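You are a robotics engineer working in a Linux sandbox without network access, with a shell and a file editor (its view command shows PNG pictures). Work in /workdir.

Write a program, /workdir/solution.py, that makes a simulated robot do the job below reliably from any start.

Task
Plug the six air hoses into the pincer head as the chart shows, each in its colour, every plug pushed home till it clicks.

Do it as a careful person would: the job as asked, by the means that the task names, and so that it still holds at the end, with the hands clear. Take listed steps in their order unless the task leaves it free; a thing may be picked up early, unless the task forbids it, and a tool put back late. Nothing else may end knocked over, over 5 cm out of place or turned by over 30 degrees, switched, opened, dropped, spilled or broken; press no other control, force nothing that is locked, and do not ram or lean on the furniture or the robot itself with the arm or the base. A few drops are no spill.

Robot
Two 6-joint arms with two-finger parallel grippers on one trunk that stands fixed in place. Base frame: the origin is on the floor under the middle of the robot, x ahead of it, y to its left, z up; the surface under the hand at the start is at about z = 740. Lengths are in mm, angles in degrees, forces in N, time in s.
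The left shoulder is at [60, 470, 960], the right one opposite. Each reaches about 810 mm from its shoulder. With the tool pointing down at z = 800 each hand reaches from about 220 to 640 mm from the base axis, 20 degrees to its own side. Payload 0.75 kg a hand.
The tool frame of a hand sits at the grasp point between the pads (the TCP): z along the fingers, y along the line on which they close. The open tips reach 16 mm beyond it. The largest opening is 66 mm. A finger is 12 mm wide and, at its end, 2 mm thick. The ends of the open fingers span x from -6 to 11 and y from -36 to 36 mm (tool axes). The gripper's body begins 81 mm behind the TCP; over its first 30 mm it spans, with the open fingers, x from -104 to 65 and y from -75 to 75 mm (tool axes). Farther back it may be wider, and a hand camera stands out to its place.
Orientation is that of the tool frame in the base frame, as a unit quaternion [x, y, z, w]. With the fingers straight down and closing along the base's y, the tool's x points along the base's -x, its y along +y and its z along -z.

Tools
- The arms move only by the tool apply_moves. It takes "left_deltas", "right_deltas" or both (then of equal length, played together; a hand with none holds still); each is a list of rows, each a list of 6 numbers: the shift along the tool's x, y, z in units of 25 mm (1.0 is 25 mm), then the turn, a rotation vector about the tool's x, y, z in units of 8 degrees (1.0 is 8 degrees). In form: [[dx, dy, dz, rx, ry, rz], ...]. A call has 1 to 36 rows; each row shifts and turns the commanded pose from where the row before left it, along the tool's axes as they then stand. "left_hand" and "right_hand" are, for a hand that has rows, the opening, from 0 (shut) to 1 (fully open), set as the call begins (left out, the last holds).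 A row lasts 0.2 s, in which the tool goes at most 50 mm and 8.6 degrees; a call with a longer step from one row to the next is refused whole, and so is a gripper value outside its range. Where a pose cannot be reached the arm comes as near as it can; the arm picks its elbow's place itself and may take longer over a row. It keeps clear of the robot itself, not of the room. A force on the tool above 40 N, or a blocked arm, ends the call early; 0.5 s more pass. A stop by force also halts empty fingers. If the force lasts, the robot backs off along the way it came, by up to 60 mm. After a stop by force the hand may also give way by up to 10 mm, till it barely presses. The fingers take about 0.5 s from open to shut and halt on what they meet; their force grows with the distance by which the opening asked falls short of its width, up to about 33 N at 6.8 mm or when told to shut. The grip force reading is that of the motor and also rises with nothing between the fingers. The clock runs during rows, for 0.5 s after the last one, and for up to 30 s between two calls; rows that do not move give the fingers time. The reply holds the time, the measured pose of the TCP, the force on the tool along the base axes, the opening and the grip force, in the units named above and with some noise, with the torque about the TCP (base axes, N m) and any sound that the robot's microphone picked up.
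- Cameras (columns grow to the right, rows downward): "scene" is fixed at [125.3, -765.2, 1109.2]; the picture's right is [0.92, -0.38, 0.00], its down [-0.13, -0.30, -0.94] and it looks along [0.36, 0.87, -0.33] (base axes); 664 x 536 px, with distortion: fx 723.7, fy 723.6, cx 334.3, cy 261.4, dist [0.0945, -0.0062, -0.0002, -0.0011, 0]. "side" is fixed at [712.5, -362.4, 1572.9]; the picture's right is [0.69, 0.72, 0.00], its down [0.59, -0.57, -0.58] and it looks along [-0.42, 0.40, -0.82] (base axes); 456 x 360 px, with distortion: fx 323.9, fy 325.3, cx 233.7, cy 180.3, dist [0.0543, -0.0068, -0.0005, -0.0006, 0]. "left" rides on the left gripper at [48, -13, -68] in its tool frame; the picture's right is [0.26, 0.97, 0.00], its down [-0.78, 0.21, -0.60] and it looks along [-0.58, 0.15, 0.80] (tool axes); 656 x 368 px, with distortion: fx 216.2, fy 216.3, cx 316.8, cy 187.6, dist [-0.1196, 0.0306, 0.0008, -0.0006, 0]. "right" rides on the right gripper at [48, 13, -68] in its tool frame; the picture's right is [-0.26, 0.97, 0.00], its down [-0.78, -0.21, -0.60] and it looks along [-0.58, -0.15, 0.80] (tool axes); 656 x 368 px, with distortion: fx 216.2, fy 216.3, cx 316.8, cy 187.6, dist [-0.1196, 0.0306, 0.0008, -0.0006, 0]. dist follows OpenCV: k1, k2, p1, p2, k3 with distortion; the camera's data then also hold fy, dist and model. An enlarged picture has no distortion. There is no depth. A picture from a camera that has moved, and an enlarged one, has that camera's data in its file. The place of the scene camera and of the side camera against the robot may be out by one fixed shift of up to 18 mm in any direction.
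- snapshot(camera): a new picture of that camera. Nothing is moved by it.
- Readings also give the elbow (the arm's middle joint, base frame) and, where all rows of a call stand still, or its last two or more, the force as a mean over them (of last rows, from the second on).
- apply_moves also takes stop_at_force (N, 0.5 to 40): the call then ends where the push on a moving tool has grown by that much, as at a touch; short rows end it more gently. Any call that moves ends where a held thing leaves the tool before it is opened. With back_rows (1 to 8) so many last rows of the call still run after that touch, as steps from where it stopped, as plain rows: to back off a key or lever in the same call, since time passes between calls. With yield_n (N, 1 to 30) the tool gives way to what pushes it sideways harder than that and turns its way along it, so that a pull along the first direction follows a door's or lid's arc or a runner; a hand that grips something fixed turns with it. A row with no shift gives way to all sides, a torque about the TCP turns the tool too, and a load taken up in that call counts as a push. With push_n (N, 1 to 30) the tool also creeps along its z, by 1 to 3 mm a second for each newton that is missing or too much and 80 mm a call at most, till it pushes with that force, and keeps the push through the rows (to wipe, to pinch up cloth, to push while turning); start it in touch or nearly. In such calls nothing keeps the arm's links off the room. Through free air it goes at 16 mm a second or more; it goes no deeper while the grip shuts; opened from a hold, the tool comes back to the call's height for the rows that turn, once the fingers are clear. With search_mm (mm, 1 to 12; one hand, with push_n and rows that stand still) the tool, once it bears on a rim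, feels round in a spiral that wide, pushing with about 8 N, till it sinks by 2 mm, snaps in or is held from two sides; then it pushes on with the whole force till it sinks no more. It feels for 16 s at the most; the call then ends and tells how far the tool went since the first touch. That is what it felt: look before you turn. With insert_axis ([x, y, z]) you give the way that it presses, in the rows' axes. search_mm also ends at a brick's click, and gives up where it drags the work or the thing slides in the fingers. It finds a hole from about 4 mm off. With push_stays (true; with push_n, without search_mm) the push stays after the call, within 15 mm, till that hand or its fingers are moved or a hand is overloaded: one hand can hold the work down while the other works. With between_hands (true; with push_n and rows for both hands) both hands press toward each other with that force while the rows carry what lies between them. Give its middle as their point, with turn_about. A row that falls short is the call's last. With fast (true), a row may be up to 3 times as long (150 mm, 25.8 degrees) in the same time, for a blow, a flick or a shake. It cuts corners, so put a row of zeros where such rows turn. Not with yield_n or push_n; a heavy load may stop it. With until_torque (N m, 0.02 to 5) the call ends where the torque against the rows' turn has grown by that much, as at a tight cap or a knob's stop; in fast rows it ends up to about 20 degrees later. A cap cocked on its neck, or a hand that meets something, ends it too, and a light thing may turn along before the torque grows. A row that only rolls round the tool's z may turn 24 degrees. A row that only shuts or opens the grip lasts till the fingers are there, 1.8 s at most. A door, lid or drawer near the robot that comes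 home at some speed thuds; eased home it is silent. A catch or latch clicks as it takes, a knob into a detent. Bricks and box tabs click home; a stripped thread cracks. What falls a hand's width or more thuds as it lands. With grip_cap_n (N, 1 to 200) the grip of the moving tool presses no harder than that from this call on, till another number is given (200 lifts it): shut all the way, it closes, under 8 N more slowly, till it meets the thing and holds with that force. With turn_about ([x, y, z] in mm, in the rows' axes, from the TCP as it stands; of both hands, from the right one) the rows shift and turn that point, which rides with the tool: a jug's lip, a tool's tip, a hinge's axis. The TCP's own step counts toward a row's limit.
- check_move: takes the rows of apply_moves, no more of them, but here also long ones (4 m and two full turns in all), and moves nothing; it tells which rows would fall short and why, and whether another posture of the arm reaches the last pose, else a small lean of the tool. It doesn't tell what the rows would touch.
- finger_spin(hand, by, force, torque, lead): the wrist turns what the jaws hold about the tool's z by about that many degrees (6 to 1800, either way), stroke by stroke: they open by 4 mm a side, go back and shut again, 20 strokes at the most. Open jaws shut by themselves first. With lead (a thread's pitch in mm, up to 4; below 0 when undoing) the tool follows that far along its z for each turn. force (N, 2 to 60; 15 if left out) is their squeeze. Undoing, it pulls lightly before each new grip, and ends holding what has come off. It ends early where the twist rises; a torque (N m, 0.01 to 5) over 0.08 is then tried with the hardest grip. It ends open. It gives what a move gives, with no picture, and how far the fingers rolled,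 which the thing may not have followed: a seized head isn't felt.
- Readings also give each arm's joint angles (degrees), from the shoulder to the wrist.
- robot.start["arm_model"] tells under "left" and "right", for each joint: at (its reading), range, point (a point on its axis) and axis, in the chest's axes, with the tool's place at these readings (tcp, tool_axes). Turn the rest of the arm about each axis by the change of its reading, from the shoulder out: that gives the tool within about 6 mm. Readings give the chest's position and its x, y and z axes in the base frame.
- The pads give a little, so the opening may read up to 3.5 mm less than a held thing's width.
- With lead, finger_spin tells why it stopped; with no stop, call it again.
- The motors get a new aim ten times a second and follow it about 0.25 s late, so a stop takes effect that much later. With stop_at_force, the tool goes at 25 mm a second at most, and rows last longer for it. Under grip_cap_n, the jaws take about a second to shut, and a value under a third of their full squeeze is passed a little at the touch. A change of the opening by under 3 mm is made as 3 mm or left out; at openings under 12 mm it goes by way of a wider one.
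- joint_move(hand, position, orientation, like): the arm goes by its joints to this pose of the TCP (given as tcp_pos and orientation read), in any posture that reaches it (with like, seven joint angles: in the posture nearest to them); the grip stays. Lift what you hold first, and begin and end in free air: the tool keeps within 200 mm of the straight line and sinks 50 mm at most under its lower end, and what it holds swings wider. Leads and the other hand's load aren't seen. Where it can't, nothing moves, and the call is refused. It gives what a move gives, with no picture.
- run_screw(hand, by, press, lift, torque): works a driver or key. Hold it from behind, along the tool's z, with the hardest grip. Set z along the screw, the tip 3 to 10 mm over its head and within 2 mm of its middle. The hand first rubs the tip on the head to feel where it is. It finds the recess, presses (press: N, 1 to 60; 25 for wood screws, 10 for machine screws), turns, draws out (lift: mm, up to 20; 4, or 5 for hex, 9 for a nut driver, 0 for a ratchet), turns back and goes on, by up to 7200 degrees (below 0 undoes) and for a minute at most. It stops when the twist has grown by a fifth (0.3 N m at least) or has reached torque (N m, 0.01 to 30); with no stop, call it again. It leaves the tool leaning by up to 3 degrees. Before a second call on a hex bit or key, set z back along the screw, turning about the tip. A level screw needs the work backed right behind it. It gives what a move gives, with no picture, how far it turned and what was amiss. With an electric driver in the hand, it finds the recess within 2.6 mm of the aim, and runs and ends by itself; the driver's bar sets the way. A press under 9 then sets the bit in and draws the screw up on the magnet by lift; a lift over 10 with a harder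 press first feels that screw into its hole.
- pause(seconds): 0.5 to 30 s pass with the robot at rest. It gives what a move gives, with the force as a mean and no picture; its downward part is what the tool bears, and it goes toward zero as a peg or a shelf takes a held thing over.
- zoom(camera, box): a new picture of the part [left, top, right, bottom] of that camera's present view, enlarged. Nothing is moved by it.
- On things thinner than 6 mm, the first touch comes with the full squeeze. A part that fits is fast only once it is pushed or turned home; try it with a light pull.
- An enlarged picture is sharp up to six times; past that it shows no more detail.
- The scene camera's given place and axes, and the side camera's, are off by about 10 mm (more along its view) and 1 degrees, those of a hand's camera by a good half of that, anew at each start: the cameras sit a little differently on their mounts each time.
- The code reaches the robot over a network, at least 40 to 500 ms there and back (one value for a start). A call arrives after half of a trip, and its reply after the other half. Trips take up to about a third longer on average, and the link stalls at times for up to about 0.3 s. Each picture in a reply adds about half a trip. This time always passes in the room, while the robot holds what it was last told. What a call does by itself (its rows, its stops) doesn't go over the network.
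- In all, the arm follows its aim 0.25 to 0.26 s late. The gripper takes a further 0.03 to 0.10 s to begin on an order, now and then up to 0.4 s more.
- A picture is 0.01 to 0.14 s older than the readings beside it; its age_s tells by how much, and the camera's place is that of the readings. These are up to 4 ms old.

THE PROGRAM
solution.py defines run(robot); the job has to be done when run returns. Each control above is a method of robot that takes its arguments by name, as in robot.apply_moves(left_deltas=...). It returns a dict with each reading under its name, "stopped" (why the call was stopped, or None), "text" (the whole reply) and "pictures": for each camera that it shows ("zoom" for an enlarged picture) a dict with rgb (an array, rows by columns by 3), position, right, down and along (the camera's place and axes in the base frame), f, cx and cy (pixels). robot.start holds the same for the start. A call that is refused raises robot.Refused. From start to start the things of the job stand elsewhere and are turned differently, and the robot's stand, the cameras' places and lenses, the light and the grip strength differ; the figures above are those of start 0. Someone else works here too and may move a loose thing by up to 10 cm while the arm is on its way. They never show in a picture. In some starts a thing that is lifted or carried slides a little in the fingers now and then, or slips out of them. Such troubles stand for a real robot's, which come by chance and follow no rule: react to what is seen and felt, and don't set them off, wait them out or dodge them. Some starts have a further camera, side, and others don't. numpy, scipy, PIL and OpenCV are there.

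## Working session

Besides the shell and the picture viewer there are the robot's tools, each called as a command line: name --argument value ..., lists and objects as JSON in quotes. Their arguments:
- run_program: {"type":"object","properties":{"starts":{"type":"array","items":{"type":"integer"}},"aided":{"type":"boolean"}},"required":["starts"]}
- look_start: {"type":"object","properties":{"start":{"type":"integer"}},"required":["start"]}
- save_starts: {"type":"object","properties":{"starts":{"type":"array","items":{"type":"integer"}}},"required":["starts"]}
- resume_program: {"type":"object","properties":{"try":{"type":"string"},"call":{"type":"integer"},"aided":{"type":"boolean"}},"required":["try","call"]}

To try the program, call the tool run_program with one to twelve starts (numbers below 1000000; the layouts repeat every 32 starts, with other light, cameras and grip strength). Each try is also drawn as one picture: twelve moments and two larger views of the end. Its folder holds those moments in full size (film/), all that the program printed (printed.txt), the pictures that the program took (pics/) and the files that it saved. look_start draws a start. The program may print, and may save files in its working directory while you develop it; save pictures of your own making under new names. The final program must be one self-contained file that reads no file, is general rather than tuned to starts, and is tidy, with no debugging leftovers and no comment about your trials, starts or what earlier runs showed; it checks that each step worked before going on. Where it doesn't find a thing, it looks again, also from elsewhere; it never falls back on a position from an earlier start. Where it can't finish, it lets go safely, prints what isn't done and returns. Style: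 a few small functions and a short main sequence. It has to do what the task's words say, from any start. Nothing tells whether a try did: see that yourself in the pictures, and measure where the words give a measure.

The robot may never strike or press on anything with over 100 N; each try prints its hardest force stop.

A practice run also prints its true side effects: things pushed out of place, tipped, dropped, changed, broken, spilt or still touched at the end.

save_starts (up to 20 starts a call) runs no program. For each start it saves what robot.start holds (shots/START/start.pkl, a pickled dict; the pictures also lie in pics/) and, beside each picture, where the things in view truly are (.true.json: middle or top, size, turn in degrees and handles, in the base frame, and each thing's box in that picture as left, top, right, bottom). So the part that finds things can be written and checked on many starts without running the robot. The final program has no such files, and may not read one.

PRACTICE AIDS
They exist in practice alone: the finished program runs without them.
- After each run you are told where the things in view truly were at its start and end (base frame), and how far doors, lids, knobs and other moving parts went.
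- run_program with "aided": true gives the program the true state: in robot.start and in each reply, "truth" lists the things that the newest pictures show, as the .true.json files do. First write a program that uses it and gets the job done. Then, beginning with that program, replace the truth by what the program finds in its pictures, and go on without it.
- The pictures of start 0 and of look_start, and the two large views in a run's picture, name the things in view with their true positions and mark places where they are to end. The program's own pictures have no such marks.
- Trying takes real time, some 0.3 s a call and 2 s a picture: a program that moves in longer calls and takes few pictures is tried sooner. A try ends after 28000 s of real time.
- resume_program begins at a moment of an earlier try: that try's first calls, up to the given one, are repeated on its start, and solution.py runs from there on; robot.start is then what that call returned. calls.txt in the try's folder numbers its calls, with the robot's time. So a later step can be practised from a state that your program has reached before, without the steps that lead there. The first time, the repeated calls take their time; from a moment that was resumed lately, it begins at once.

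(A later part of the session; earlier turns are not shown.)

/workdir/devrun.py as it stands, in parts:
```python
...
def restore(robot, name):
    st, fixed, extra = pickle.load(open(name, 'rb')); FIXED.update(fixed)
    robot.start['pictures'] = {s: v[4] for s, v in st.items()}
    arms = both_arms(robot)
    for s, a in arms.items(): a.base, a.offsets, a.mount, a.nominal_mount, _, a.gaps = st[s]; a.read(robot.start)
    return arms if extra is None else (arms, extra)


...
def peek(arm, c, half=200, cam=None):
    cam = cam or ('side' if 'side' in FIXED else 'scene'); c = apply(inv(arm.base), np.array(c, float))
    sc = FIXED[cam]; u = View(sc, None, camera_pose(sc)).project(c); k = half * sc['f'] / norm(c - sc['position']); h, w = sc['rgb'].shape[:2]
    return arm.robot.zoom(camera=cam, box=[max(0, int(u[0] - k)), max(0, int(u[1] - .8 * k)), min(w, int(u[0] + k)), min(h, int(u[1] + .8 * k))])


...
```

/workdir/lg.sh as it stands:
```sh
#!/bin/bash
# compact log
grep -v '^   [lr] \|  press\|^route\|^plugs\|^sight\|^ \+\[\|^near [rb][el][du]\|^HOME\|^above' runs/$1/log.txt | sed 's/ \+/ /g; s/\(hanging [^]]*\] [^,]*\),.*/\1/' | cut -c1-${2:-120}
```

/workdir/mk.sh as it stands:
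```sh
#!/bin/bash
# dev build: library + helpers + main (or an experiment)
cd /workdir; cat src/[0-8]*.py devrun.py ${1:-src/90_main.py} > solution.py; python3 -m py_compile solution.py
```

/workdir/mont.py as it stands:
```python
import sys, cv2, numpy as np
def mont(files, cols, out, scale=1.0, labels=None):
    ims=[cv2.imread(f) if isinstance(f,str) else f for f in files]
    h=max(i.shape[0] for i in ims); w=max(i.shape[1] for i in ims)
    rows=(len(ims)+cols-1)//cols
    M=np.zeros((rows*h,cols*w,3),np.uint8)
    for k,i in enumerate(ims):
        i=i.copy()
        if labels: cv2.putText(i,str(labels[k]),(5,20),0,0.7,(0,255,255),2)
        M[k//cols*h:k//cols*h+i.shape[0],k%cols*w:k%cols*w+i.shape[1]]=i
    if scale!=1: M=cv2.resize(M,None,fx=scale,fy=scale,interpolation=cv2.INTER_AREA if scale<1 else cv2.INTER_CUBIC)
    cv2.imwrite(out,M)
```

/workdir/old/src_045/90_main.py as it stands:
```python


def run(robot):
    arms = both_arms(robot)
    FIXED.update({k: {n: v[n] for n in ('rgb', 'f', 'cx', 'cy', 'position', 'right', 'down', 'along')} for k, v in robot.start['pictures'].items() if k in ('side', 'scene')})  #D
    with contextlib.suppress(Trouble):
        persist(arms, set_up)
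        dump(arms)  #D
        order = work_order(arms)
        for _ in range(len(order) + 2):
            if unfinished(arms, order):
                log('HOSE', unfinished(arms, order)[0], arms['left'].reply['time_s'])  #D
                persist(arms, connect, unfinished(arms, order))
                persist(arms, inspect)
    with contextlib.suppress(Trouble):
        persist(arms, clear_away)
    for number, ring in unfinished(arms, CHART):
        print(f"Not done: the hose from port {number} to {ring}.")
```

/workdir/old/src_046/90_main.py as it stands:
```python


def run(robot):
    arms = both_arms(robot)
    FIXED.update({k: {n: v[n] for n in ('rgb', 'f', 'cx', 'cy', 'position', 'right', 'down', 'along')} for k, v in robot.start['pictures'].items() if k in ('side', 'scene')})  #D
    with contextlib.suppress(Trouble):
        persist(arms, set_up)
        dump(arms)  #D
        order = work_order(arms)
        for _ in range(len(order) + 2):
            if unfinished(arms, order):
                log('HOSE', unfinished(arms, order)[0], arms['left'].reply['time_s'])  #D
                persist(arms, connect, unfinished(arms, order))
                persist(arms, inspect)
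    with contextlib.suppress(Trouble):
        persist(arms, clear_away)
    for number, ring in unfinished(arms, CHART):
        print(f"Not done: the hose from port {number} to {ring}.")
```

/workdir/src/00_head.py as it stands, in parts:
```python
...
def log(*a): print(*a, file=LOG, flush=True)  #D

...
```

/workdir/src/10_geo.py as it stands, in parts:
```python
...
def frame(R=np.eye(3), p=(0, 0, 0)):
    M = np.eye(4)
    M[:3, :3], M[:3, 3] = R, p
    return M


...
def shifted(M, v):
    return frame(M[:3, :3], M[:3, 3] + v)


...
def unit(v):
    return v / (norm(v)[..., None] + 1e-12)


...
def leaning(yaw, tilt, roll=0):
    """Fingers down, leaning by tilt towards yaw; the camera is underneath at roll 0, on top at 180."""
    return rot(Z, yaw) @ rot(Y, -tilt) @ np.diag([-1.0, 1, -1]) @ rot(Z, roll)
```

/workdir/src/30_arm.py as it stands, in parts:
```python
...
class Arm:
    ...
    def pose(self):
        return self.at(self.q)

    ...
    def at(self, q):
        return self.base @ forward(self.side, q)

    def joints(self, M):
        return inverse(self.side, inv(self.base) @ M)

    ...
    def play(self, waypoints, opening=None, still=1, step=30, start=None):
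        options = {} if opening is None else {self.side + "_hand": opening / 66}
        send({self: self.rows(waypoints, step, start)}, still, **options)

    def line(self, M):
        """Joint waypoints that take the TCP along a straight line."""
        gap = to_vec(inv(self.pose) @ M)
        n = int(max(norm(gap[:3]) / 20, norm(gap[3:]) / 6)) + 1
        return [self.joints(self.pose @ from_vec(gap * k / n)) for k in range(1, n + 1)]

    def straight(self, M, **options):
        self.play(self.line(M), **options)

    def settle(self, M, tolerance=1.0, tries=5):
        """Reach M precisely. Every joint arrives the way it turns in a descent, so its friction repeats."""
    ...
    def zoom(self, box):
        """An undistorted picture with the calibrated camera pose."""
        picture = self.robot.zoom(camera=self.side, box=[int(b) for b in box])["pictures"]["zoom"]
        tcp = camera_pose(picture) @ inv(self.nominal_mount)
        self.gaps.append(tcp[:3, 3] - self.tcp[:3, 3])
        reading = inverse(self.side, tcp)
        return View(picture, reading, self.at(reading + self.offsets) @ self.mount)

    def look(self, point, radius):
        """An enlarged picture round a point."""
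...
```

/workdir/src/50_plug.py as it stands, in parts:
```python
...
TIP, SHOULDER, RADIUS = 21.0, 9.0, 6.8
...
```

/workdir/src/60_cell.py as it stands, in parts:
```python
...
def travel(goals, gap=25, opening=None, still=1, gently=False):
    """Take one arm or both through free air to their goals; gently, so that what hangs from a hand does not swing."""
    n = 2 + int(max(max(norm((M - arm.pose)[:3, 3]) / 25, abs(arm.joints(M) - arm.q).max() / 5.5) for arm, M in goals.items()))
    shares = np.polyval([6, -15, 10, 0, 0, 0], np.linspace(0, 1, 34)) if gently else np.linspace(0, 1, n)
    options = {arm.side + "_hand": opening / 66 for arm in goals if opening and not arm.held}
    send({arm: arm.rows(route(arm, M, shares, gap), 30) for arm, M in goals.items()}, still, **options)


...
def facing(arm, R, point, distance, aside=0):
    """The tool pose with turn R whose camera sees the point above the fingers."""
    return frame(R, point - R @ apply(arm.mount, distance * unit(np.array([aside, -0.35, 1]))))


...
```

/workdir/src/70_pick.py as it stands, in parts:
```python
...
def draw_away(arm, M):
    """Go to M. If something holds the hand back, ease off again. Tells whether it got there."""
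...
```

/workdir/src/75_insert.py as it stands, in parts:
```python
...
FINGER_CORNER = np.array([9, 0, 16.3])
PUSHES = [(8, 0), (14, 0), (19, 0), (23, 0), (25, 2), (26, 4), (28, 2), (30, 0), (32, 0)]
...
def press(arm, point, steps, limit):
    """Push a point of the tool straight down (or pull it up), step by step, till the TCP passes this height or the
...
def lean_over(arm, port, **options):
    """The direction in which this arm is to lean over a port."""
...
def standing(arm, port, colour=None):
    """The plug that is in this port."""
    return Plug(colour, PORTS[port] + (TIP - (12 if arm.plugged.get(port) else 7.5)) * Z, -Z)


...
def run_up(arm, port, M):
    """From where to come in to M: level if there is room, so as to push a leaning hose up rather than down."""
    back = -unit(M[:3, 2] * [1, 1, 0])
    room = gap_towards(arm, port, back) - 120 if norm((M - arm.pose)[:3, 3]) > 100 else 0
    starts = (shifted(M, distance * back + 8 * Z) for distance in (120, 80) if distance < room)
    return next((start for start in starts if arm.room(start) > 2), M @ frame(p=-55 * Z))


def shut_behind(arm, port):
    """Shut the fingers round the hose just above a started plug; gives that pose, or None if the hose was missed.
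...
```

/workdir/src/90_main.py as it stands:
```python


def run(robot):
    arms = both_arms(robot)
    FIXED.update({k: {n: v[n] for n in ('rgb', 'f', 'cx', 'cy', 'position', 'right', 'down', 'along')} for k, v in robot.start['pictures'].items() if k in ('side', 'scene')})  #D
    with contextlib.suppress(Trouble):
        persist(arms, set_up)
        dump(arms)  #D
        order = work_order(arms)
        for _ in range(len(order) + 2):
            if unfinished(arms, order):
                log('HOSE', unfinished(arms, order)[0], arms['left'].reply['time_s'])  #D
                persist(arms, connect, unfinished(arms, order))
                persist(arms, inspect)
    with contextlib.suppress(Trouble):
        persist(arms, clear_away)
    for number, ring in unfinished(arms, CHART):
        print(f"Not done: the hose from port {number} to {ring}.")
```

View /workdir/v/b.png

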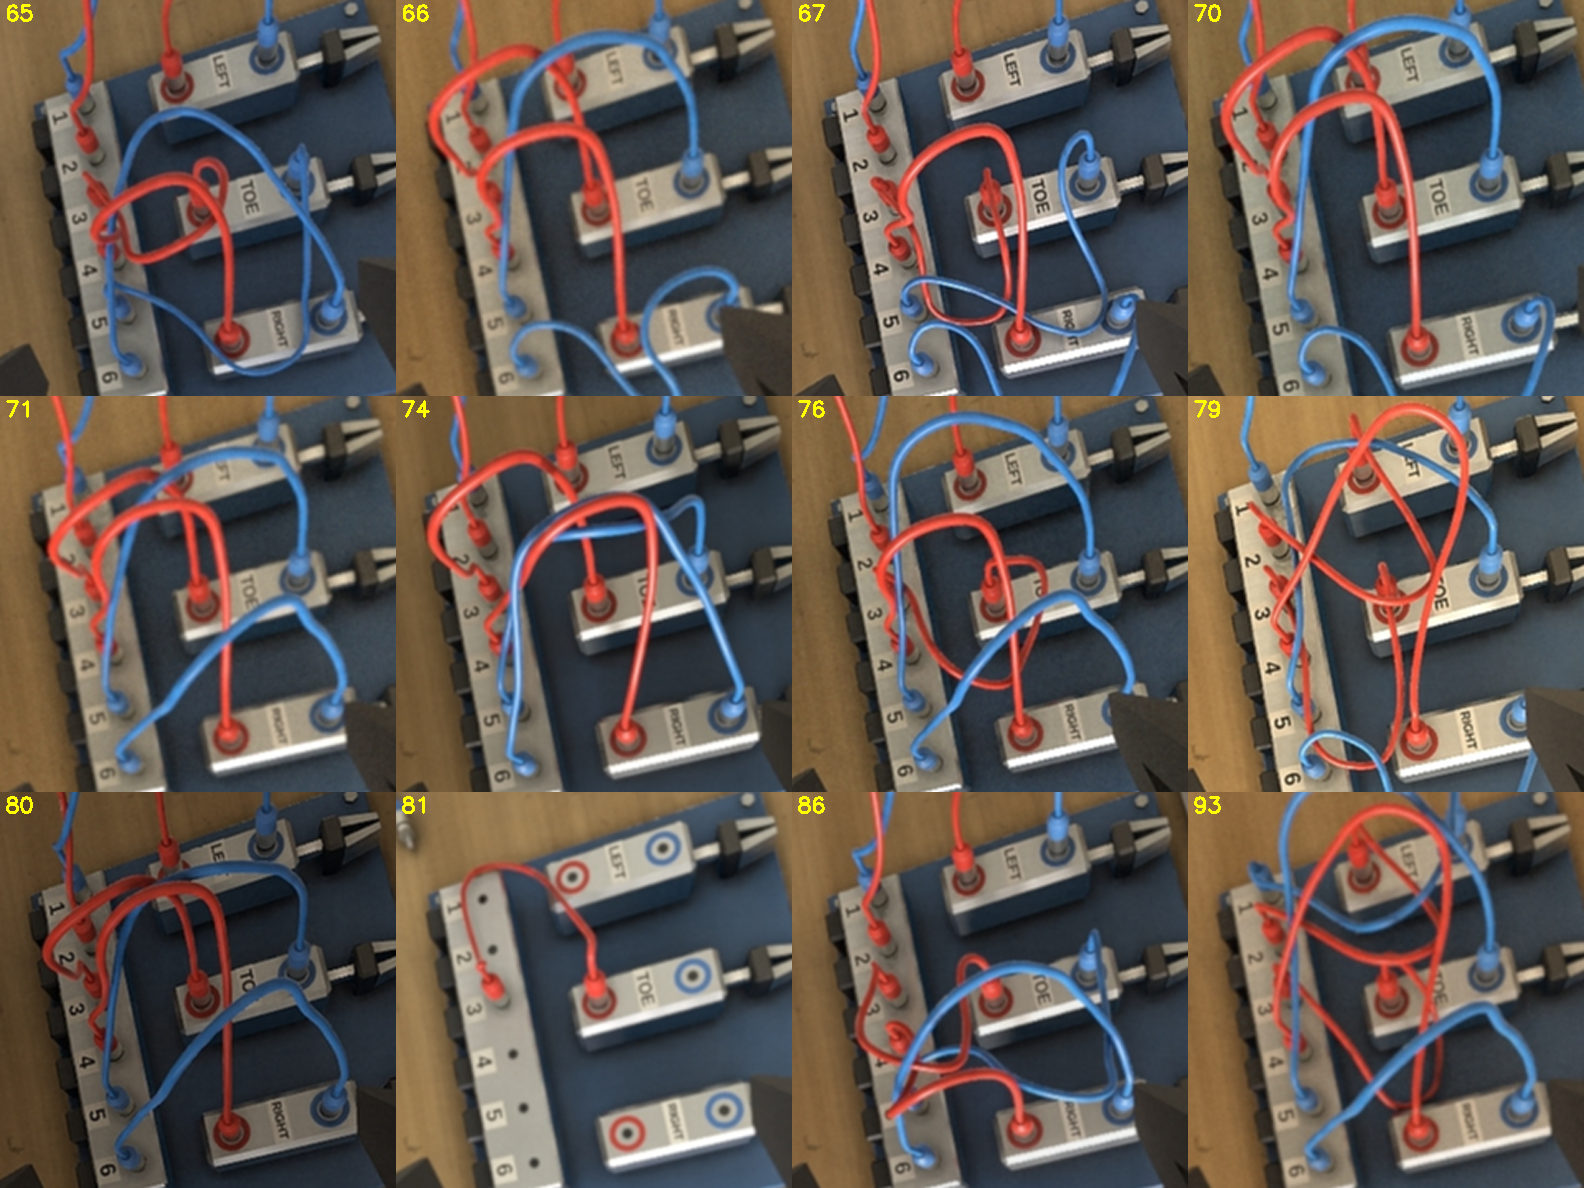

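View /workdir/v/a.png

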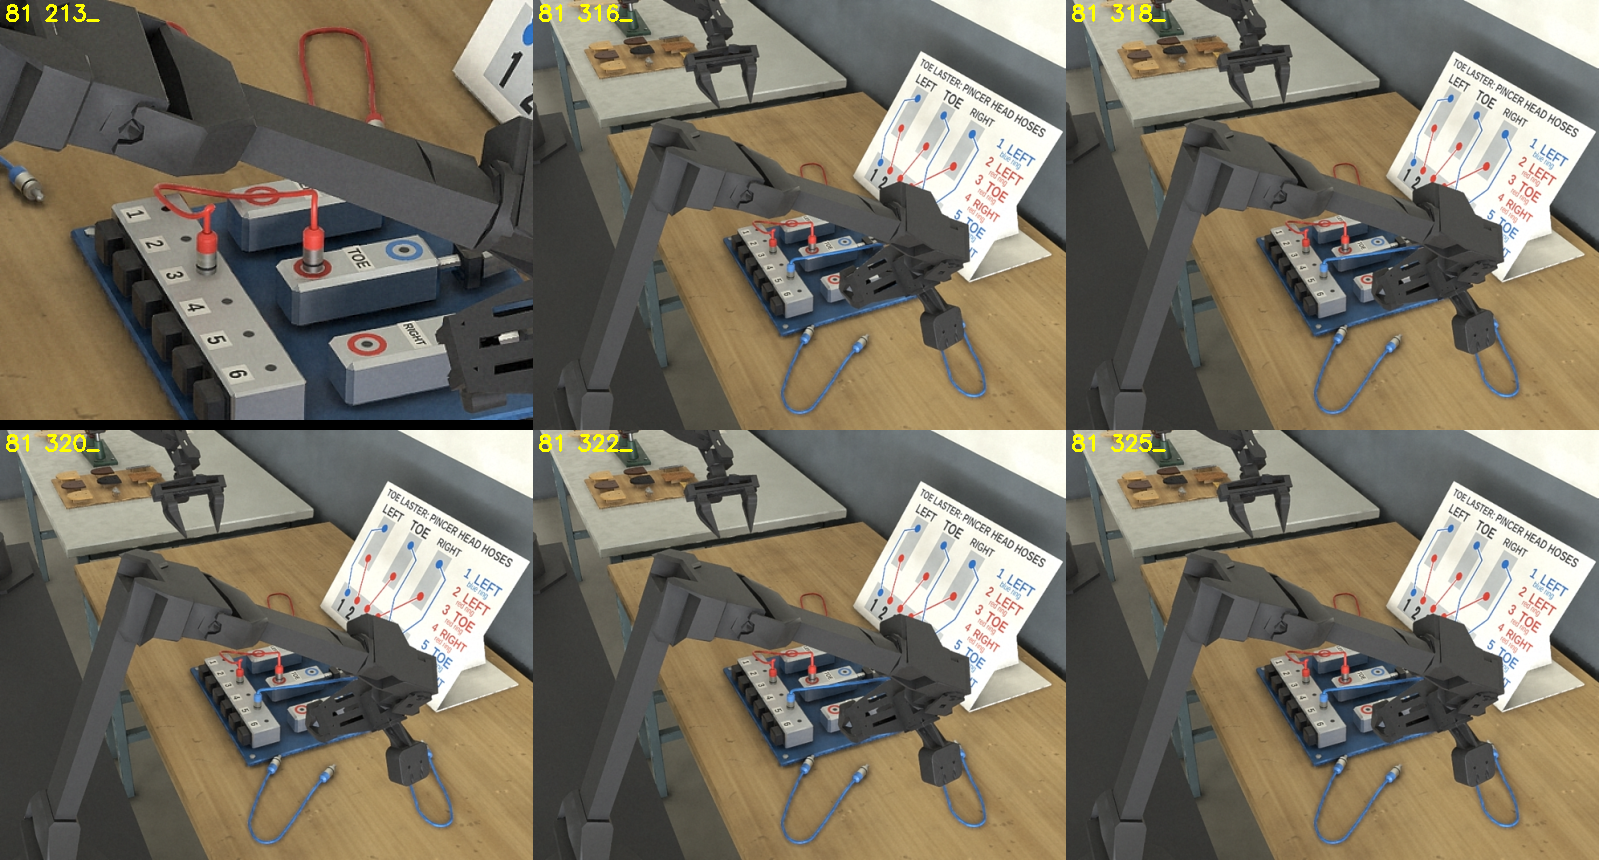

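```bash
cd /workdir && grep -n " 61[5-9]\.\| 62[0-9]\.\| 64[0-9]\." runs/049_start81/calls.txt | cut -c1-60 | tr '\n' ';'; ./lg.sh 049_start81 | sed -n '/HOSE (.5/,/TROUBLE/p'; for d in runs/04[3-9]_*; do grep -B14 -A6 '^SNAG' $d/log.txt | grep '^HOME\|^stands' | sed "s|^|$d |"; done
cat > e.py <<'E'


def run(robot):
    arms = restore(robot, '/workdir/runs/049_start81/st.pkl')
    a = arms['right']; b = a.other
    a.plugged.update({'3': True, '5': True, 'TOE red': True, 'TOE blue': False})
    travel({b: facing(b, leaning(-50, 62), np.array([90, -60, 80.]), 330)}, still=3)
    def pics():
        peek(a, [80, -60, 80], 150, 'scene'); b.look(np.array([90, -60, 80.]), 150)
    pics()
    port = 'TOE blue'
    R = leaning(lean_over(a, port), 48)
    M = frame(R, standing(a, port).at(-TIP - 4) + unit(R[:, 2] * [1, 1, 0]) - R @ FINGER_CORNER)
    travel({a: run_up(a, port, M)}, gap=0, opening=22); pics()
    a.straight(shifted(M, 8 * Z - 55 * unit(R[:, 2] * [1, 1, 0])), step=12); pics()
    a.straight(shifted(M, 8 * Z), step=12); pics()
    a.settle(M, 1.2, 3)
    a.play([], opening=0, still=4)
    a.straight(shifted(M, -7 * Z), step=2)
    a.pushing = port
    press(a, FINGER_CORNER, PUSHES, M[2, 3] - 13)
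    a.play([], opening=28, still=3); pics()
    draw_away(a, shifted(a.pose, -60 * a.pose[:3, 2] + 30 * Z)); pics()
E
./mk.sh e.py
```

```text
253:253 616.0 s apply_moves;254:254 617.6 s apply_moves;255:255 619.4 s apply_moves;256:256 621.7 s apply_moves;257:257 625.3 s apply_moves;258:258 627.4 s apply_moves;259:259 629.4 s apply_moves;266:266 640.2 s apply_moves;267:267 641.6 s apply_moves;268:268 643.4 s apply_moves;269:269 644.6 s apply_moves;270:270 645.9 s apply_moves;271:271 648.0 s apply_moves;HOSE ('5', 'TOE blue') 444.9
near left blue[-63.3 215.1 -36.2]h-79p0s0.57 (42, 0)
shut [ 6.2 -0. 15.4] [ 7.4 -0. 6.7]
hanging [-86.6 48.4 215. ] [blue[-71.8 35. 213.6]h-131p-86s0.48
shut [ 7.7 -0. 13.1] [ 7.5 -0. 6.7]
PORT TOE blue right 80 15 518.7
held [ 9. -0.7 16.5] tip [24.5 -0.6 30.7] ang 42.5 0.1 [0.46, 0.46, 0.46]
started [ 0.2 0.1 -7.3]
stands 0.71
PORT 5 left -40 28 552.3
held [ 7.4 -0.1 16.2] tip [23.1 0.2 30.2] ang 41.6 1.0 [0.36, 0.37, 0.37]
started [ 0.3 0.1 -6.9]
stands 0.97
PORT 5 right 90 4 594.5
contact [ 0.3 0.6 -2. ]
PORT TOE blue right 80 17 619.4
contact [ 1. 0.4 -2.2]
SNAG
TROUBLE stopped in row 34 (right hand): the arm was blocked (hand on something outside); the commanded pose is now the m
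runs/043_start2 HOME RIGHT red
runs/045_start32 stands [-0.1 -1.4 -1.3] 0.52
runs/045_start44 stands [-0.6 -0.9  0.2] 0.51
runs/049_start81 HOME TOE blue
```

resume_program --try "049_start81" --call 255 --aided true

```text
start 81: the program ran to its end; ended at 658 s after 29 calls; force stops 0; side effects: wh blue hose0 is still touched; picture: runs/050_start81/film.png
truly, at the start (base frame, mm): blue air hose middle [337.0, 259.0, 743.0]; blue hose plug middle [332.0, 158.0, 747.0], turned 10.0 degrees; blue hose plug middle [375.0, 165.0, 747.0], turned 11.0 degrees; red air hose middle [521.0, 307.0, 743.0]; red hose plug middle [474.0, 218.0, 747.0], turned -15.0 degrees; red hose plug middle [516.0, 206.0, 747.0], turned 164.0 degrees; red air hose middle [644.0, 253.0, 743.0]; red hose plug middle [592.0, 167.0, 747.0], turned -18.0 degrees; red hose plug middle [634.0, 153.0, 747.0], turned 161.0 degrees; red air hose middle [407.0, -363.0, 746.0]; red hose plug middle [357.0, -272.0, 747.0], turned -160.0 degrees; red hose plug middle [393.0, -266.0, 747.0], turned -159.0 degrees; blue air hose middle [468.0, -367.0, 744.0]; blue hose plug middle [456.0, -268.0, 747.0], turned 175.0 degrees; blue hose plug middle [498.0, -270.0, 747.0], turned 176.0 degrees; blue air hose middle [617.0, -369.0, 743.0]
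truly, at the end (base frame, mm): blue air hose middle [498.0, -106.0, 880.0]; blue hose plug middle [570.0, -51.0, 791.0], turned 98.0 degrees; blue hose plug middle [438.0, -110.0, 791.0], turned 144.0 degrees; red air hose middle [521.0, 307.0, 743.0]; red hose plug middle [474.0, 218.0, 747.0], turned -15.0 degrees; red hose plug middle [516.0, 206.0, 747.0], turned 164.0 degrees; red air hose middle [644.0, 253.0, 743.0]; red hose plug middle [592.0, 167.0, 747.0], turned -18.0 degrees; red hose plug middle [634.0, 153.0, 747.0], turned 161.0 degrees; red air hose middle [466.0, 10.0, 807.0]; red hose plug middle [505.0, -50.0, 791.0], turned 81.0 degrees; red hose plug middle [438.0, -30.0, 791.0], turned -34.0 degrees; blue air hose middle [388.0, -308.0, 743.0]; blue hose plug middle [425.0, -215.0, 747.0], turned 133.0 degrees; blue hose plug middle [494.0, -269.0, 747.0], turned -58.0 degrees; blue air hose middle [617.0, -369.0, 743.0]
```

```bash
cd /workdir; cat > last.py <<'E'
# last.py run n cols : the last n zoom pictures of a run
import glob,cv2,sys
from mont import mont
f=sorted(glob.glob('runs/'+sys.argv[1]+'/pics/*zoom.png'),key=lambda x:int(x.split('/')[-1].split('_')[0]))[-int(sys.argv[2]):]
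cols=int(sys.argv[3]); W=1600//cols
ims=[cv2.imread(x) for x in f]; ims=[cv2.resize(i,(W,int(W*i.shape[0]/i.shape[1])),interpolation=cv2.INTER_AREA) for i in ims]
mont(ims,cols,'v/a.png',1,[x.split('/')[-1][:4] for x in f])
E
python3 last.py 050_start81 12 4; tail -4 runs/050_start81/log.txt | cut -c1-140
```

```text
   r 654.4 p [134.2  -3.2  43.5] e [ 0.5  0.  -3.9] F [-1.1 -1.1  3.2] q [ 30  54  60  54  44 -84] w 28.3 
   r 656.5 p [111.  -39.5  65.5] e [-15.    7.7 -48. ] F [ 19.9  13.8 -17.4] q [ 28  46  70  53  48 -85] w 28.3 
SNAG
   r 657.8 p [107.8 -37.9  63.7] e [-3.2  1.7 -1.7] F [3.6 2.1 0.2] q [ 28  46  71  53  48 -85] w 28.3 
```

View /workdir/v/a.png

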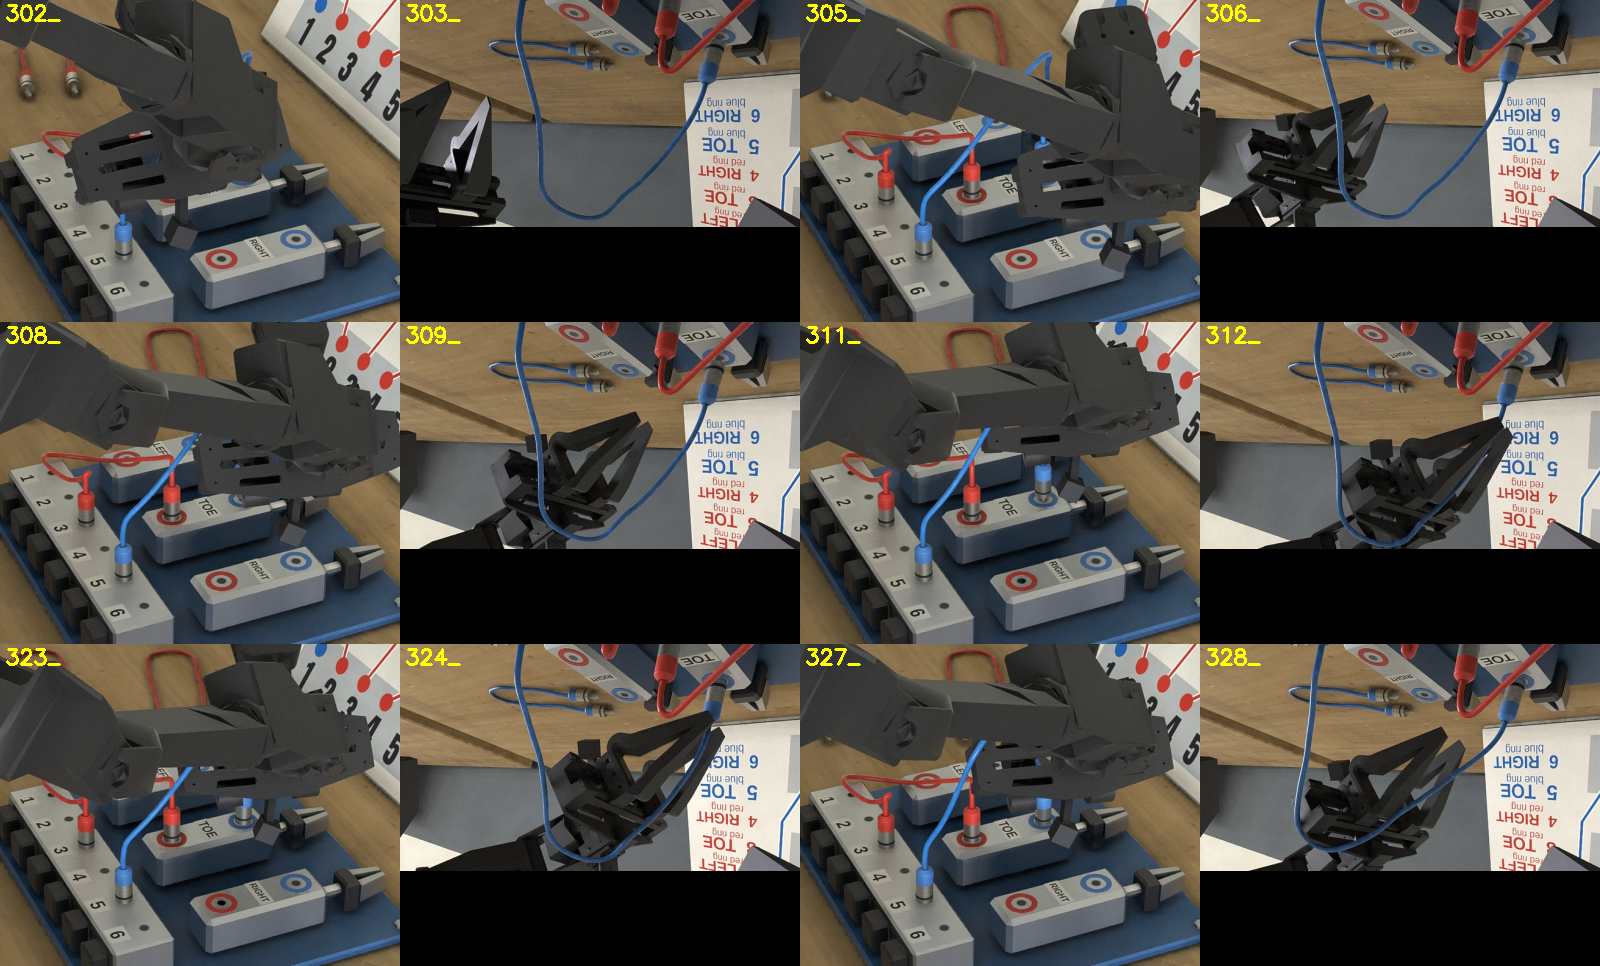

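```bash
cd /workdir && grep -n "^PORT TOE blue" runs/046_start61/log.txt; grep " 6[23][0-9]\.\| 64[0-2]\." runs/046_start61/calls.txt | cut -c1-30 | tr '\n' ';'; grep -B3 -A8 '^SNAG' runs/043_start2/log.txt | sed 's/ \+/ /g' | cut -c1-110| head -14
cat > e_snag.py <<'E'


def where(a):
    F, T = a.force, np.array(a.reply[a.side + '_wrist_torque'])
    r = np.cross(F, T) / (F @ F) * 1000
    log('PULL', F, T * 10, 'r', r, 'tool', a.tcp[:3, :3].T @ r, 'Ttool', a.tcp[:3, :3].T @ T * 10, 'Ftool', a.tcp[:3, :3].T @ F)
    return a.tcp[:3, :3].T @ r


def run(robot):
    arms = restore(robot, '/workdir/runs/RUN/st.pkl')
    a = arms['SIDE']; b = a.other
    a.plugged.update({'3': True, '5': True, 'TOE red': True, 'TOE blue': False})
    travel({b: facing(b, leaning(-50 * a.sign, 62), np.array([90, -60 * a.sign, 80.]), 330)}, still=3)
    def pics():
        b.look(np.array([110, -50 * a.sign, 80.]), 170)
    port = 'TOE blue'
    M = shut_behind(a, port)
    a.straight(shifted(M, -7 * Z), step=2)
    a.pushing = port
    press(a, FINGER_CORNER, PUSHES, M[2, 3] - 13)
    a.play([], opening=28, still=3); pics()
    M = a.pose
    G = shifted(a.pose, -60 * a.pose[:3, 2] + 30 * Z)
    a.straight(G); r = where(a); pics()
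    ahead = unit(M[:3, 2] * [1, 1, 0]); away = -np.sign(r[1]) * M[:3, 1]
    a.play(a.line(shifted(M, -25 * ahead + 12 * Z)), start=a.joints(G)); where(a); pics()
    for k in (1, 2, 3):
        a.straight(shifted(M, -25 * ahead + 12 * Z + 25 * k * away)); where(a); pics()
    M = a.pose
    for k in (1, 2, 3):
        a.straight(shifted(M, k * (-25 * ahead + 25 * Z))); where(a); pics()
E
sed 's/RUN/049_start81/; s/SIDE/right/' e_snag.py > e.py; ./mk.sh e.py
```

```text
205:PORT TOE blue left -70 21 511.5
286:PORT TOE blue left -70 21 631.2
250 621.0 s apply_moves;251 623.0 s apply_moves;252 631.2 s apply_moves;253 639.0 s apply_moves;254 642.7 s apply_moves; press 0 sunk 6.4 [-0. 0. 0.] 0
 r 1577.9 p [ 67.2 -100.5 44.5] e [-0.3 -0.9 -3.2] F [-0.1 -0.8 2.9] q [ 20 26 118 75 46 -130] w 28.3 
 r 1580.3 p [ 61.7 -139.1 97.4] e [ -5.3 6.1 -17.1] F [ 8.5 7. -11.7] q [ 15 17 120 63 53 -121] w 27.8 
SNAG
 r 1581.4 p [ 60.4 -137.9 92.9] e [-1.3 1.2 -4.5] F [-0.1 -0.6 0.6] q [ 15 17 120 64 53 -121] w 27.5 
 r 1582.6 p [ 56.5 -117.2 91.2] e [-3. -2.7 -1.7] F [-4.7 -2.7 1. ] q [ 18 18 119 65 51 -120] w 27.5 
 r 1584.7 p [ 57.5 -73.8 162.7] e [ -0.2 -5.9 -20.2] F [ 2.1 -1.4 -12.3] q [ 20 16 117 81 61 -122] w 27.9 
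HOME RIGHT red
route right 33 lift 3.0 0.0 0.0
 l 1593.0 p [ 51.2 359.7 150.2] e [ 1.2 -0.3 0.2] F [ 4.2 -1.6 -0.5] q [ 13 6 120 52 56 72] w 65.5 
 r 1593.0 p [ 55.2 -346.5 158.2] e [ 5.2 13.5 8.2] F [-5. 2.4 -0.4] q [-19 8 117 43 78 50] w 65.9 
 l 1593.8 p [ 51.1 359.7 150.2] e [ 1.1 -0.3 0.2] F [ 4.5 -1.2 -0.9] q [ 13 6 120 52 56 72] w 65.5 
```

resume_program --try "049_start81" --call 255 --aided true

```text
start 81: the program ran to its end; ended at 663 s after 30 calls; force stops 0; side effects: none; picture: runs/051_start81/film.png
truly, at the start (base frame, mm): blue air hose middle [337.0, 259.0, 743.0]; blue hose plug middle [332.0, 158.0, 747.0], turned 10.0 degrees; blue hose plug middle [375.0, 165.0, 747.0], turned 11.0 degrees; red air hose middle [521.0, 307.0, 743.0]; red hose plug middle [474.0, 218.0, 747.0], turned -15.0 degrees; red hose plug middle [516.0, 206.0, 747.0], turned 164.0 degrees; red air hose middle [644.0, 253.0, 743.0]; red hose plug middle [592.0, 167.0, 747.0], turned -18.0 degrees; red hose plug middle [634.0, 153.0, 747.0], turned 161.0 degrees; red air hose middle [407.0, -363.0, 746.0]; red hose plug middle [357.0, -272.0, 747.0], turned -160.0 degrees; red hose plug middle [393.0, -266.0, 747.0], turned -159.0 degrees; blue air hose middle [468.0, -367.0, 744.0]; blue hose plug middle [456.0, -268.0, 747.0], turned 175.0 degrees; blue hose plug middle [498.0, -270.0, 747.0], turned 176.0 degrees; blue air hose middle [617.0, -369.0, 743.0]
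truly, at the end (base frame, mm): blue air hose middle [511.0, -103.0, 881.0]; blue hose plug middle [569.0, -50.0, 791.0], turned 102.0 degrees; blue hose plug middle [438.0, -110.0, 791.0], turned 144.0 degrees; red air hose middle [521.0, 307.0, 743.0]; red hose plug middle [474.0, 218.0, 747.0], turned -15.0 degrees; red hose plug middle [516.0, 206.0, 747.0], turned 164.0 degrees; red air hose middle [644.0, 253.0, 743.0]; red hose plug middle [592.0, 167.0, 747.0], turned -18.0 degrees; red hose plug middle [634.0, 153.0, 747.0], turned 161.0 degrees; red air hose middle [466.0, 10.0, 807.0]; red hose plug middle [505.0, -50.0, 791.0], turned 81.0 degrees; red hose plug middle [438.0, -30.0, 791.0], turned -34.0 degrees; blue air hose middle [388.0, -308.0, 743.0]; blue hose plug middle [425.0, -215.0, 747.0], turned 133.0 degrees; blue hose plug middle [494.0, -269.0, 747.0], turned -58.0 degrees; blue air hose middle [617.0, -369.0, 743.0]
```

```bash
cd /workdir && grep -B1 PULL runs/051_start81/log.txt | grep -v '^--' | sed 's/ \+/ /g; s/ q \[.*//' | paste - - | cut -c1-220; python3 last.py 051_start81 9 3; sed 's/RUN/046_start61/; s/SIDE/left/' e_snag.py > e.py; ./mk.sh e.py
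```

```text
 r 652.2 p [108.8 -40.5 68.3] e [-13.7 8.5 -40.7] F [ 14.5 12.5 -14.4]	PULL [ 14.5 12.5 -14.4] [ 1.1 -5.1 -3.3] r [-20. 5.6 -15.3] tool [ 8.2 20.8 12.8] Ttool [ 5.8 -1.7 -1. ] Ftool [ -0.4 -12.5 20.5]
 r 653.8 p [122.3 -30.9 46.8] e [-3.5 -1.2 -4.2] F [-7.4 -3.9 2.3]	PULL [-7.4 -3.9 2.3] [-0.5 1. 0.7] r [ -6.7 5.4 -12.4] tool [ 5.6 8. 11.5] Ttool [-1.2 0.6 0.1] Ftool [ 1.7 6.6 -5.4]
 r 655.2 p [147.8 -29.5 52.9] e [-2.7 4.4 1.8] F [-9.5 -5.1 1.6]	PULL [-9.5 -5.1 1.6] [ 0.4 -1. -0.4] r [ 3.1 -2.7 9.7] tool [-5.3 -4. -8.2] Ttool [ 1. -0.5 -0.4] Ftool [ 3. 8.5 -6.1]
 r 656.6 p [174.9 -38.8 49.1] e [-0.2 -0.6 -2. ] F [-10.8 -4.8 2. ]	PULL [-10.8 -4.8 2. ] [ 0.3 -0.3 -0.4] r [ 1.8 -2.6 3.3] tool [-0.7 -2.3 -3.8] Ttool [ 0.5 -0.3 0.1] Ftool [ 2.7 9.8 -6.4]
 r 658.1 p [200. -40.4 51.7] e [0.2 2.1 0.6] F [-14.2 -5.9 1.5]	PULL [-14.2 -5.9 1.5] [ 0.5 -0.5 -0.4] r [ 1.3 -2.1 4.2] tool [-1.7 -1.8 -4.2] Ttool [ 0.6 -0.6 0. ] Ftool [ 4.1 12.9 -7.4]
 r 659.5 p [194.4 -67.4 61.8] e [ -1.2 -2.4 -14.9] F [10.5 3.6 -3.3]	PULL [10.5 3.6 -3.3] [-0.1 -0.2 -0.5] r [-1.8 4.2 -1.3] tool [-1.8 2.6 3.5] Ttool [0.5 0.1 0.2] Ftool [-1.2 -9.6 6.4]
 r 661.1 p [191.1 -88.3 101.9] e [-0.3 1.4 0.2] F [13.7 5.2 -1.8]	PULL [13.7 5.2 -1.8] [-0.5 -0.3 -0.8] r [-2.2 5.4 -0.7] tool [-3.1 3. 4. ] Ttool [0.8 0.5 0.3] Ftool [ -3.4 -12.6 6.9]
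 r 662.6 p [ 188.1 -114.7 129.1] e [ 1.1 -0.4 2.4] F [12.6 3.6 -1.3]	PULL [12.6 3.6 -1.3] [ 0. -0.4 -0.7] r [-1.8 5.1 -2.9] tool [-1.3 2.7 5.3] Ttool [ 0.8 -0. 0.2] Ftool [ -2.7 -11.7 5.4]
```

View /workdir/v/a.png

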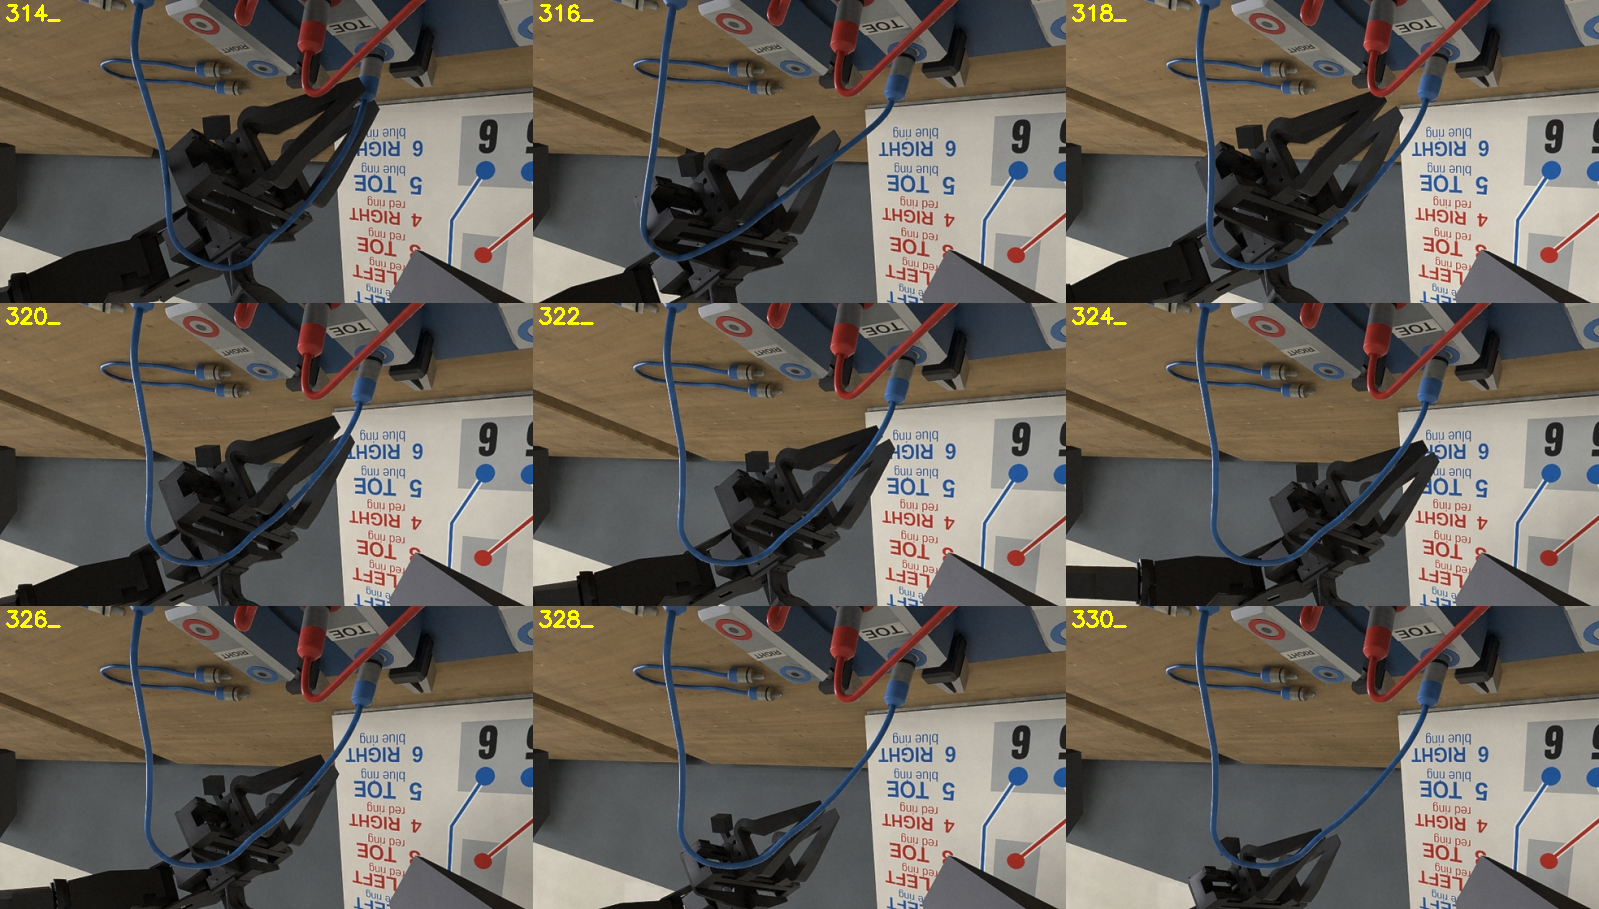

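resume_program --try "046_start61" --call 252 --aided true

```text
start 61: the program ran to its end; ended at 686 s after 31 calls; force stops 0; side effects: none; picture: runs/052_start61/film.png
truly, at the start (base frame, mm): blue air hose middle [333.0, 392.0, 743.0]; blue hose plug middle [330.0, 290.0, 747.0], turned 11.0 degrees; blue hose plug middle [373.0, 299.0, 747.0], turned 12.0 degrees; red air hose middle [524.0, 369.0, 743.0]; red hose plug middle [469.0, 285.0, 747.0], turned -20.0 degrees; red hose plug middle [510.0, 269.0, 747.0], turned 159.0 degrees; red air hose middle [646.0, 379.0, 743.0]; red hose plug middle [640.0, 278.0, 747.0], turned 10.0 degrees; red hose plug middle [684.0, 286.0, 747.0], turned -171.0 degrees; red air hose middle [340.0, -259.0, 743.0]; red hose plug middle [350.0, -158.0, 747.0], turned 160.0 degrees; red hose plug middle [392.0, -172.0, 747.0], turned 161.0 degrees; blue air hose middle [457.0, -309.0, 743.0]; blue hose plug middle [439.0, -210.0, 747.0], turned 167.0 degrees; blue hose plug middle [483.0, -212.0, 747.0], turned -2.0 degrees; blue air hose middle [590.0, -314.0, 743.0]
truly, at the end (base frame, mm): blue air hose middle [333.0, 392.0, 743.0]; blue hose plug middle [330.0, 290.0, 747.0], turned 11.0 degrees; blue hose plug middle [373.0, 299.0, 747.0], turned 12.0 degrees; red air hose middle [524.0, 369.0, 743.0]; red hose plug middle [469.0, 285.0, 747.0], turned -20.0 degrees; red hose plug middle [510.0, 269.0, 747.0], turned 159.0 degrees; red air hose middle [646.0, 379.0, 743.0]; red hose plug middle [640.0, 278.0, 747.0], turned 10.0 degrees; red hose plug middle [684.0, 286.0, 747.0], turned -171.0 degrees; red air hose middle [485.0, 85.0, 883.0]; red hose plug middle [505.0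, 50.0, 791.0], turned 79.0 degrees; red hose plug middle [438.0, 70.0, 791.0], turned 40.0 degrees; blue air hose middle [480.0, 54.0, 844.0]; blue hose plug middle [570.0, 49.0, 791.0], turned 82.0 degrees; blue hose plug middle [438.0, -10.0, 792.0], turned 58.0 degrees; blue air hose middle [590.0, -314.0, 743.0]
```

```bash
cd /workdir && grep -B1 PULL runs/052_start61/log.txt | grep -v '^--' | sed 's/ \+/ /g; s/ q \[.*//; s/PULL \[[^]]*\]//' | paste - - | cut -c1-200; python3 last.py 052_start61 9 3
```

```text
 l 673.4 p [120.2 44.8 98.6] e [ -4.2 -3.6 -19.9] F [ 8.5 -4.1 -2.7]	 [-0.4 -0.5 0.4] r [-3.1 -2.4 -6.1] tool [ 3.1 -3.4 5.6] Ttool [-0.6 -0.5 0. ] Ftool [-1.8 7.8 5.7]
 l 675.5 p [124.8 29.5 52.9] e [-3.2 0.7 -7.7] F [-5.3 3.1 2.2]	 [ 0.6 0.5 -0.4] r [ -5.5 -1.9 -10.6] tool [ 7. -5.7 8. ] Ttool [ 0.6 0.7 -0. ] Ftool [ 1.1 -4.8 -4.3]
 l 677.1 p [150.2 29. 61.3] e [-2.4 -4. 0.5] F [-9.8 4.7 2.5]	 [-0.4 -0.3 0.3] r [1.7 1.6 3.9] tool [-1.9 2. -3.6] Ttool [-0.4 -0.4 -0. ] Ftool [ 2.1 -9. -6.3]
 l 678.7 p [177.6 37.2 60.9] e [ 0.5 -0.1 -0.1] F [-11. 5.6 0.5]	 [-0.7 -0.7 0.4] r [1.7 2.7 7.6] tool [-3.9 2.2 -6.9] Ttool [-0.7 -0.8 0.1] Ftool [ 4.5 -10. -5.7]
 l 680.6 p [201.3 40. 61.2] e [-0.5 -1.5 0.1] F [-11.4 4.6 1.8]	 [-0.2 -0.4 0. ] r [ 0.5 -0.2 3.6] tool [-2.8 0.5 -2.2] Ttool [-0.3 -0.3 0.3] Ftool [ 2.9 -10.5 -6. ]
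 l 682.3 p [196.3 67.2 69.2] e [ -0.7 2.6 -17. ] F [14.7 -6.2 -2.7]	 [ 0.5 0.8 -0.6] r [2.2 2.9 5.7] tool [-2.4 2.6 -5.7] Ttool [ 0.9 0.6 -0.1] Ftool [-4.1 13.5 7.9]
 l 684.1 p [193. 88.3 112.4] e [ 0.4 -1. 1.2] F [12. -4.9 -1.6]	 [ 0.7 -0.1 1. ] r [-3. -7.7 1.3] tool [-5.9 -4.1 4.3] Ttool [-0.9 0.7 -0.5] Ftool [-3.3 11.1 6.1]
 l 685.6 p [188.6 114. 137.1] e [0.4 0.1 0.9] F [11.8 -3.8 -2.2]	 [ 0.2 -0.4 0.7] r [-2.2 -5.5 -2.5] tool [-1.7 -3.1 5.4] Ttool [-0.8 0.1 -0.2] Ftool [-2.1 11. 5.7]
```

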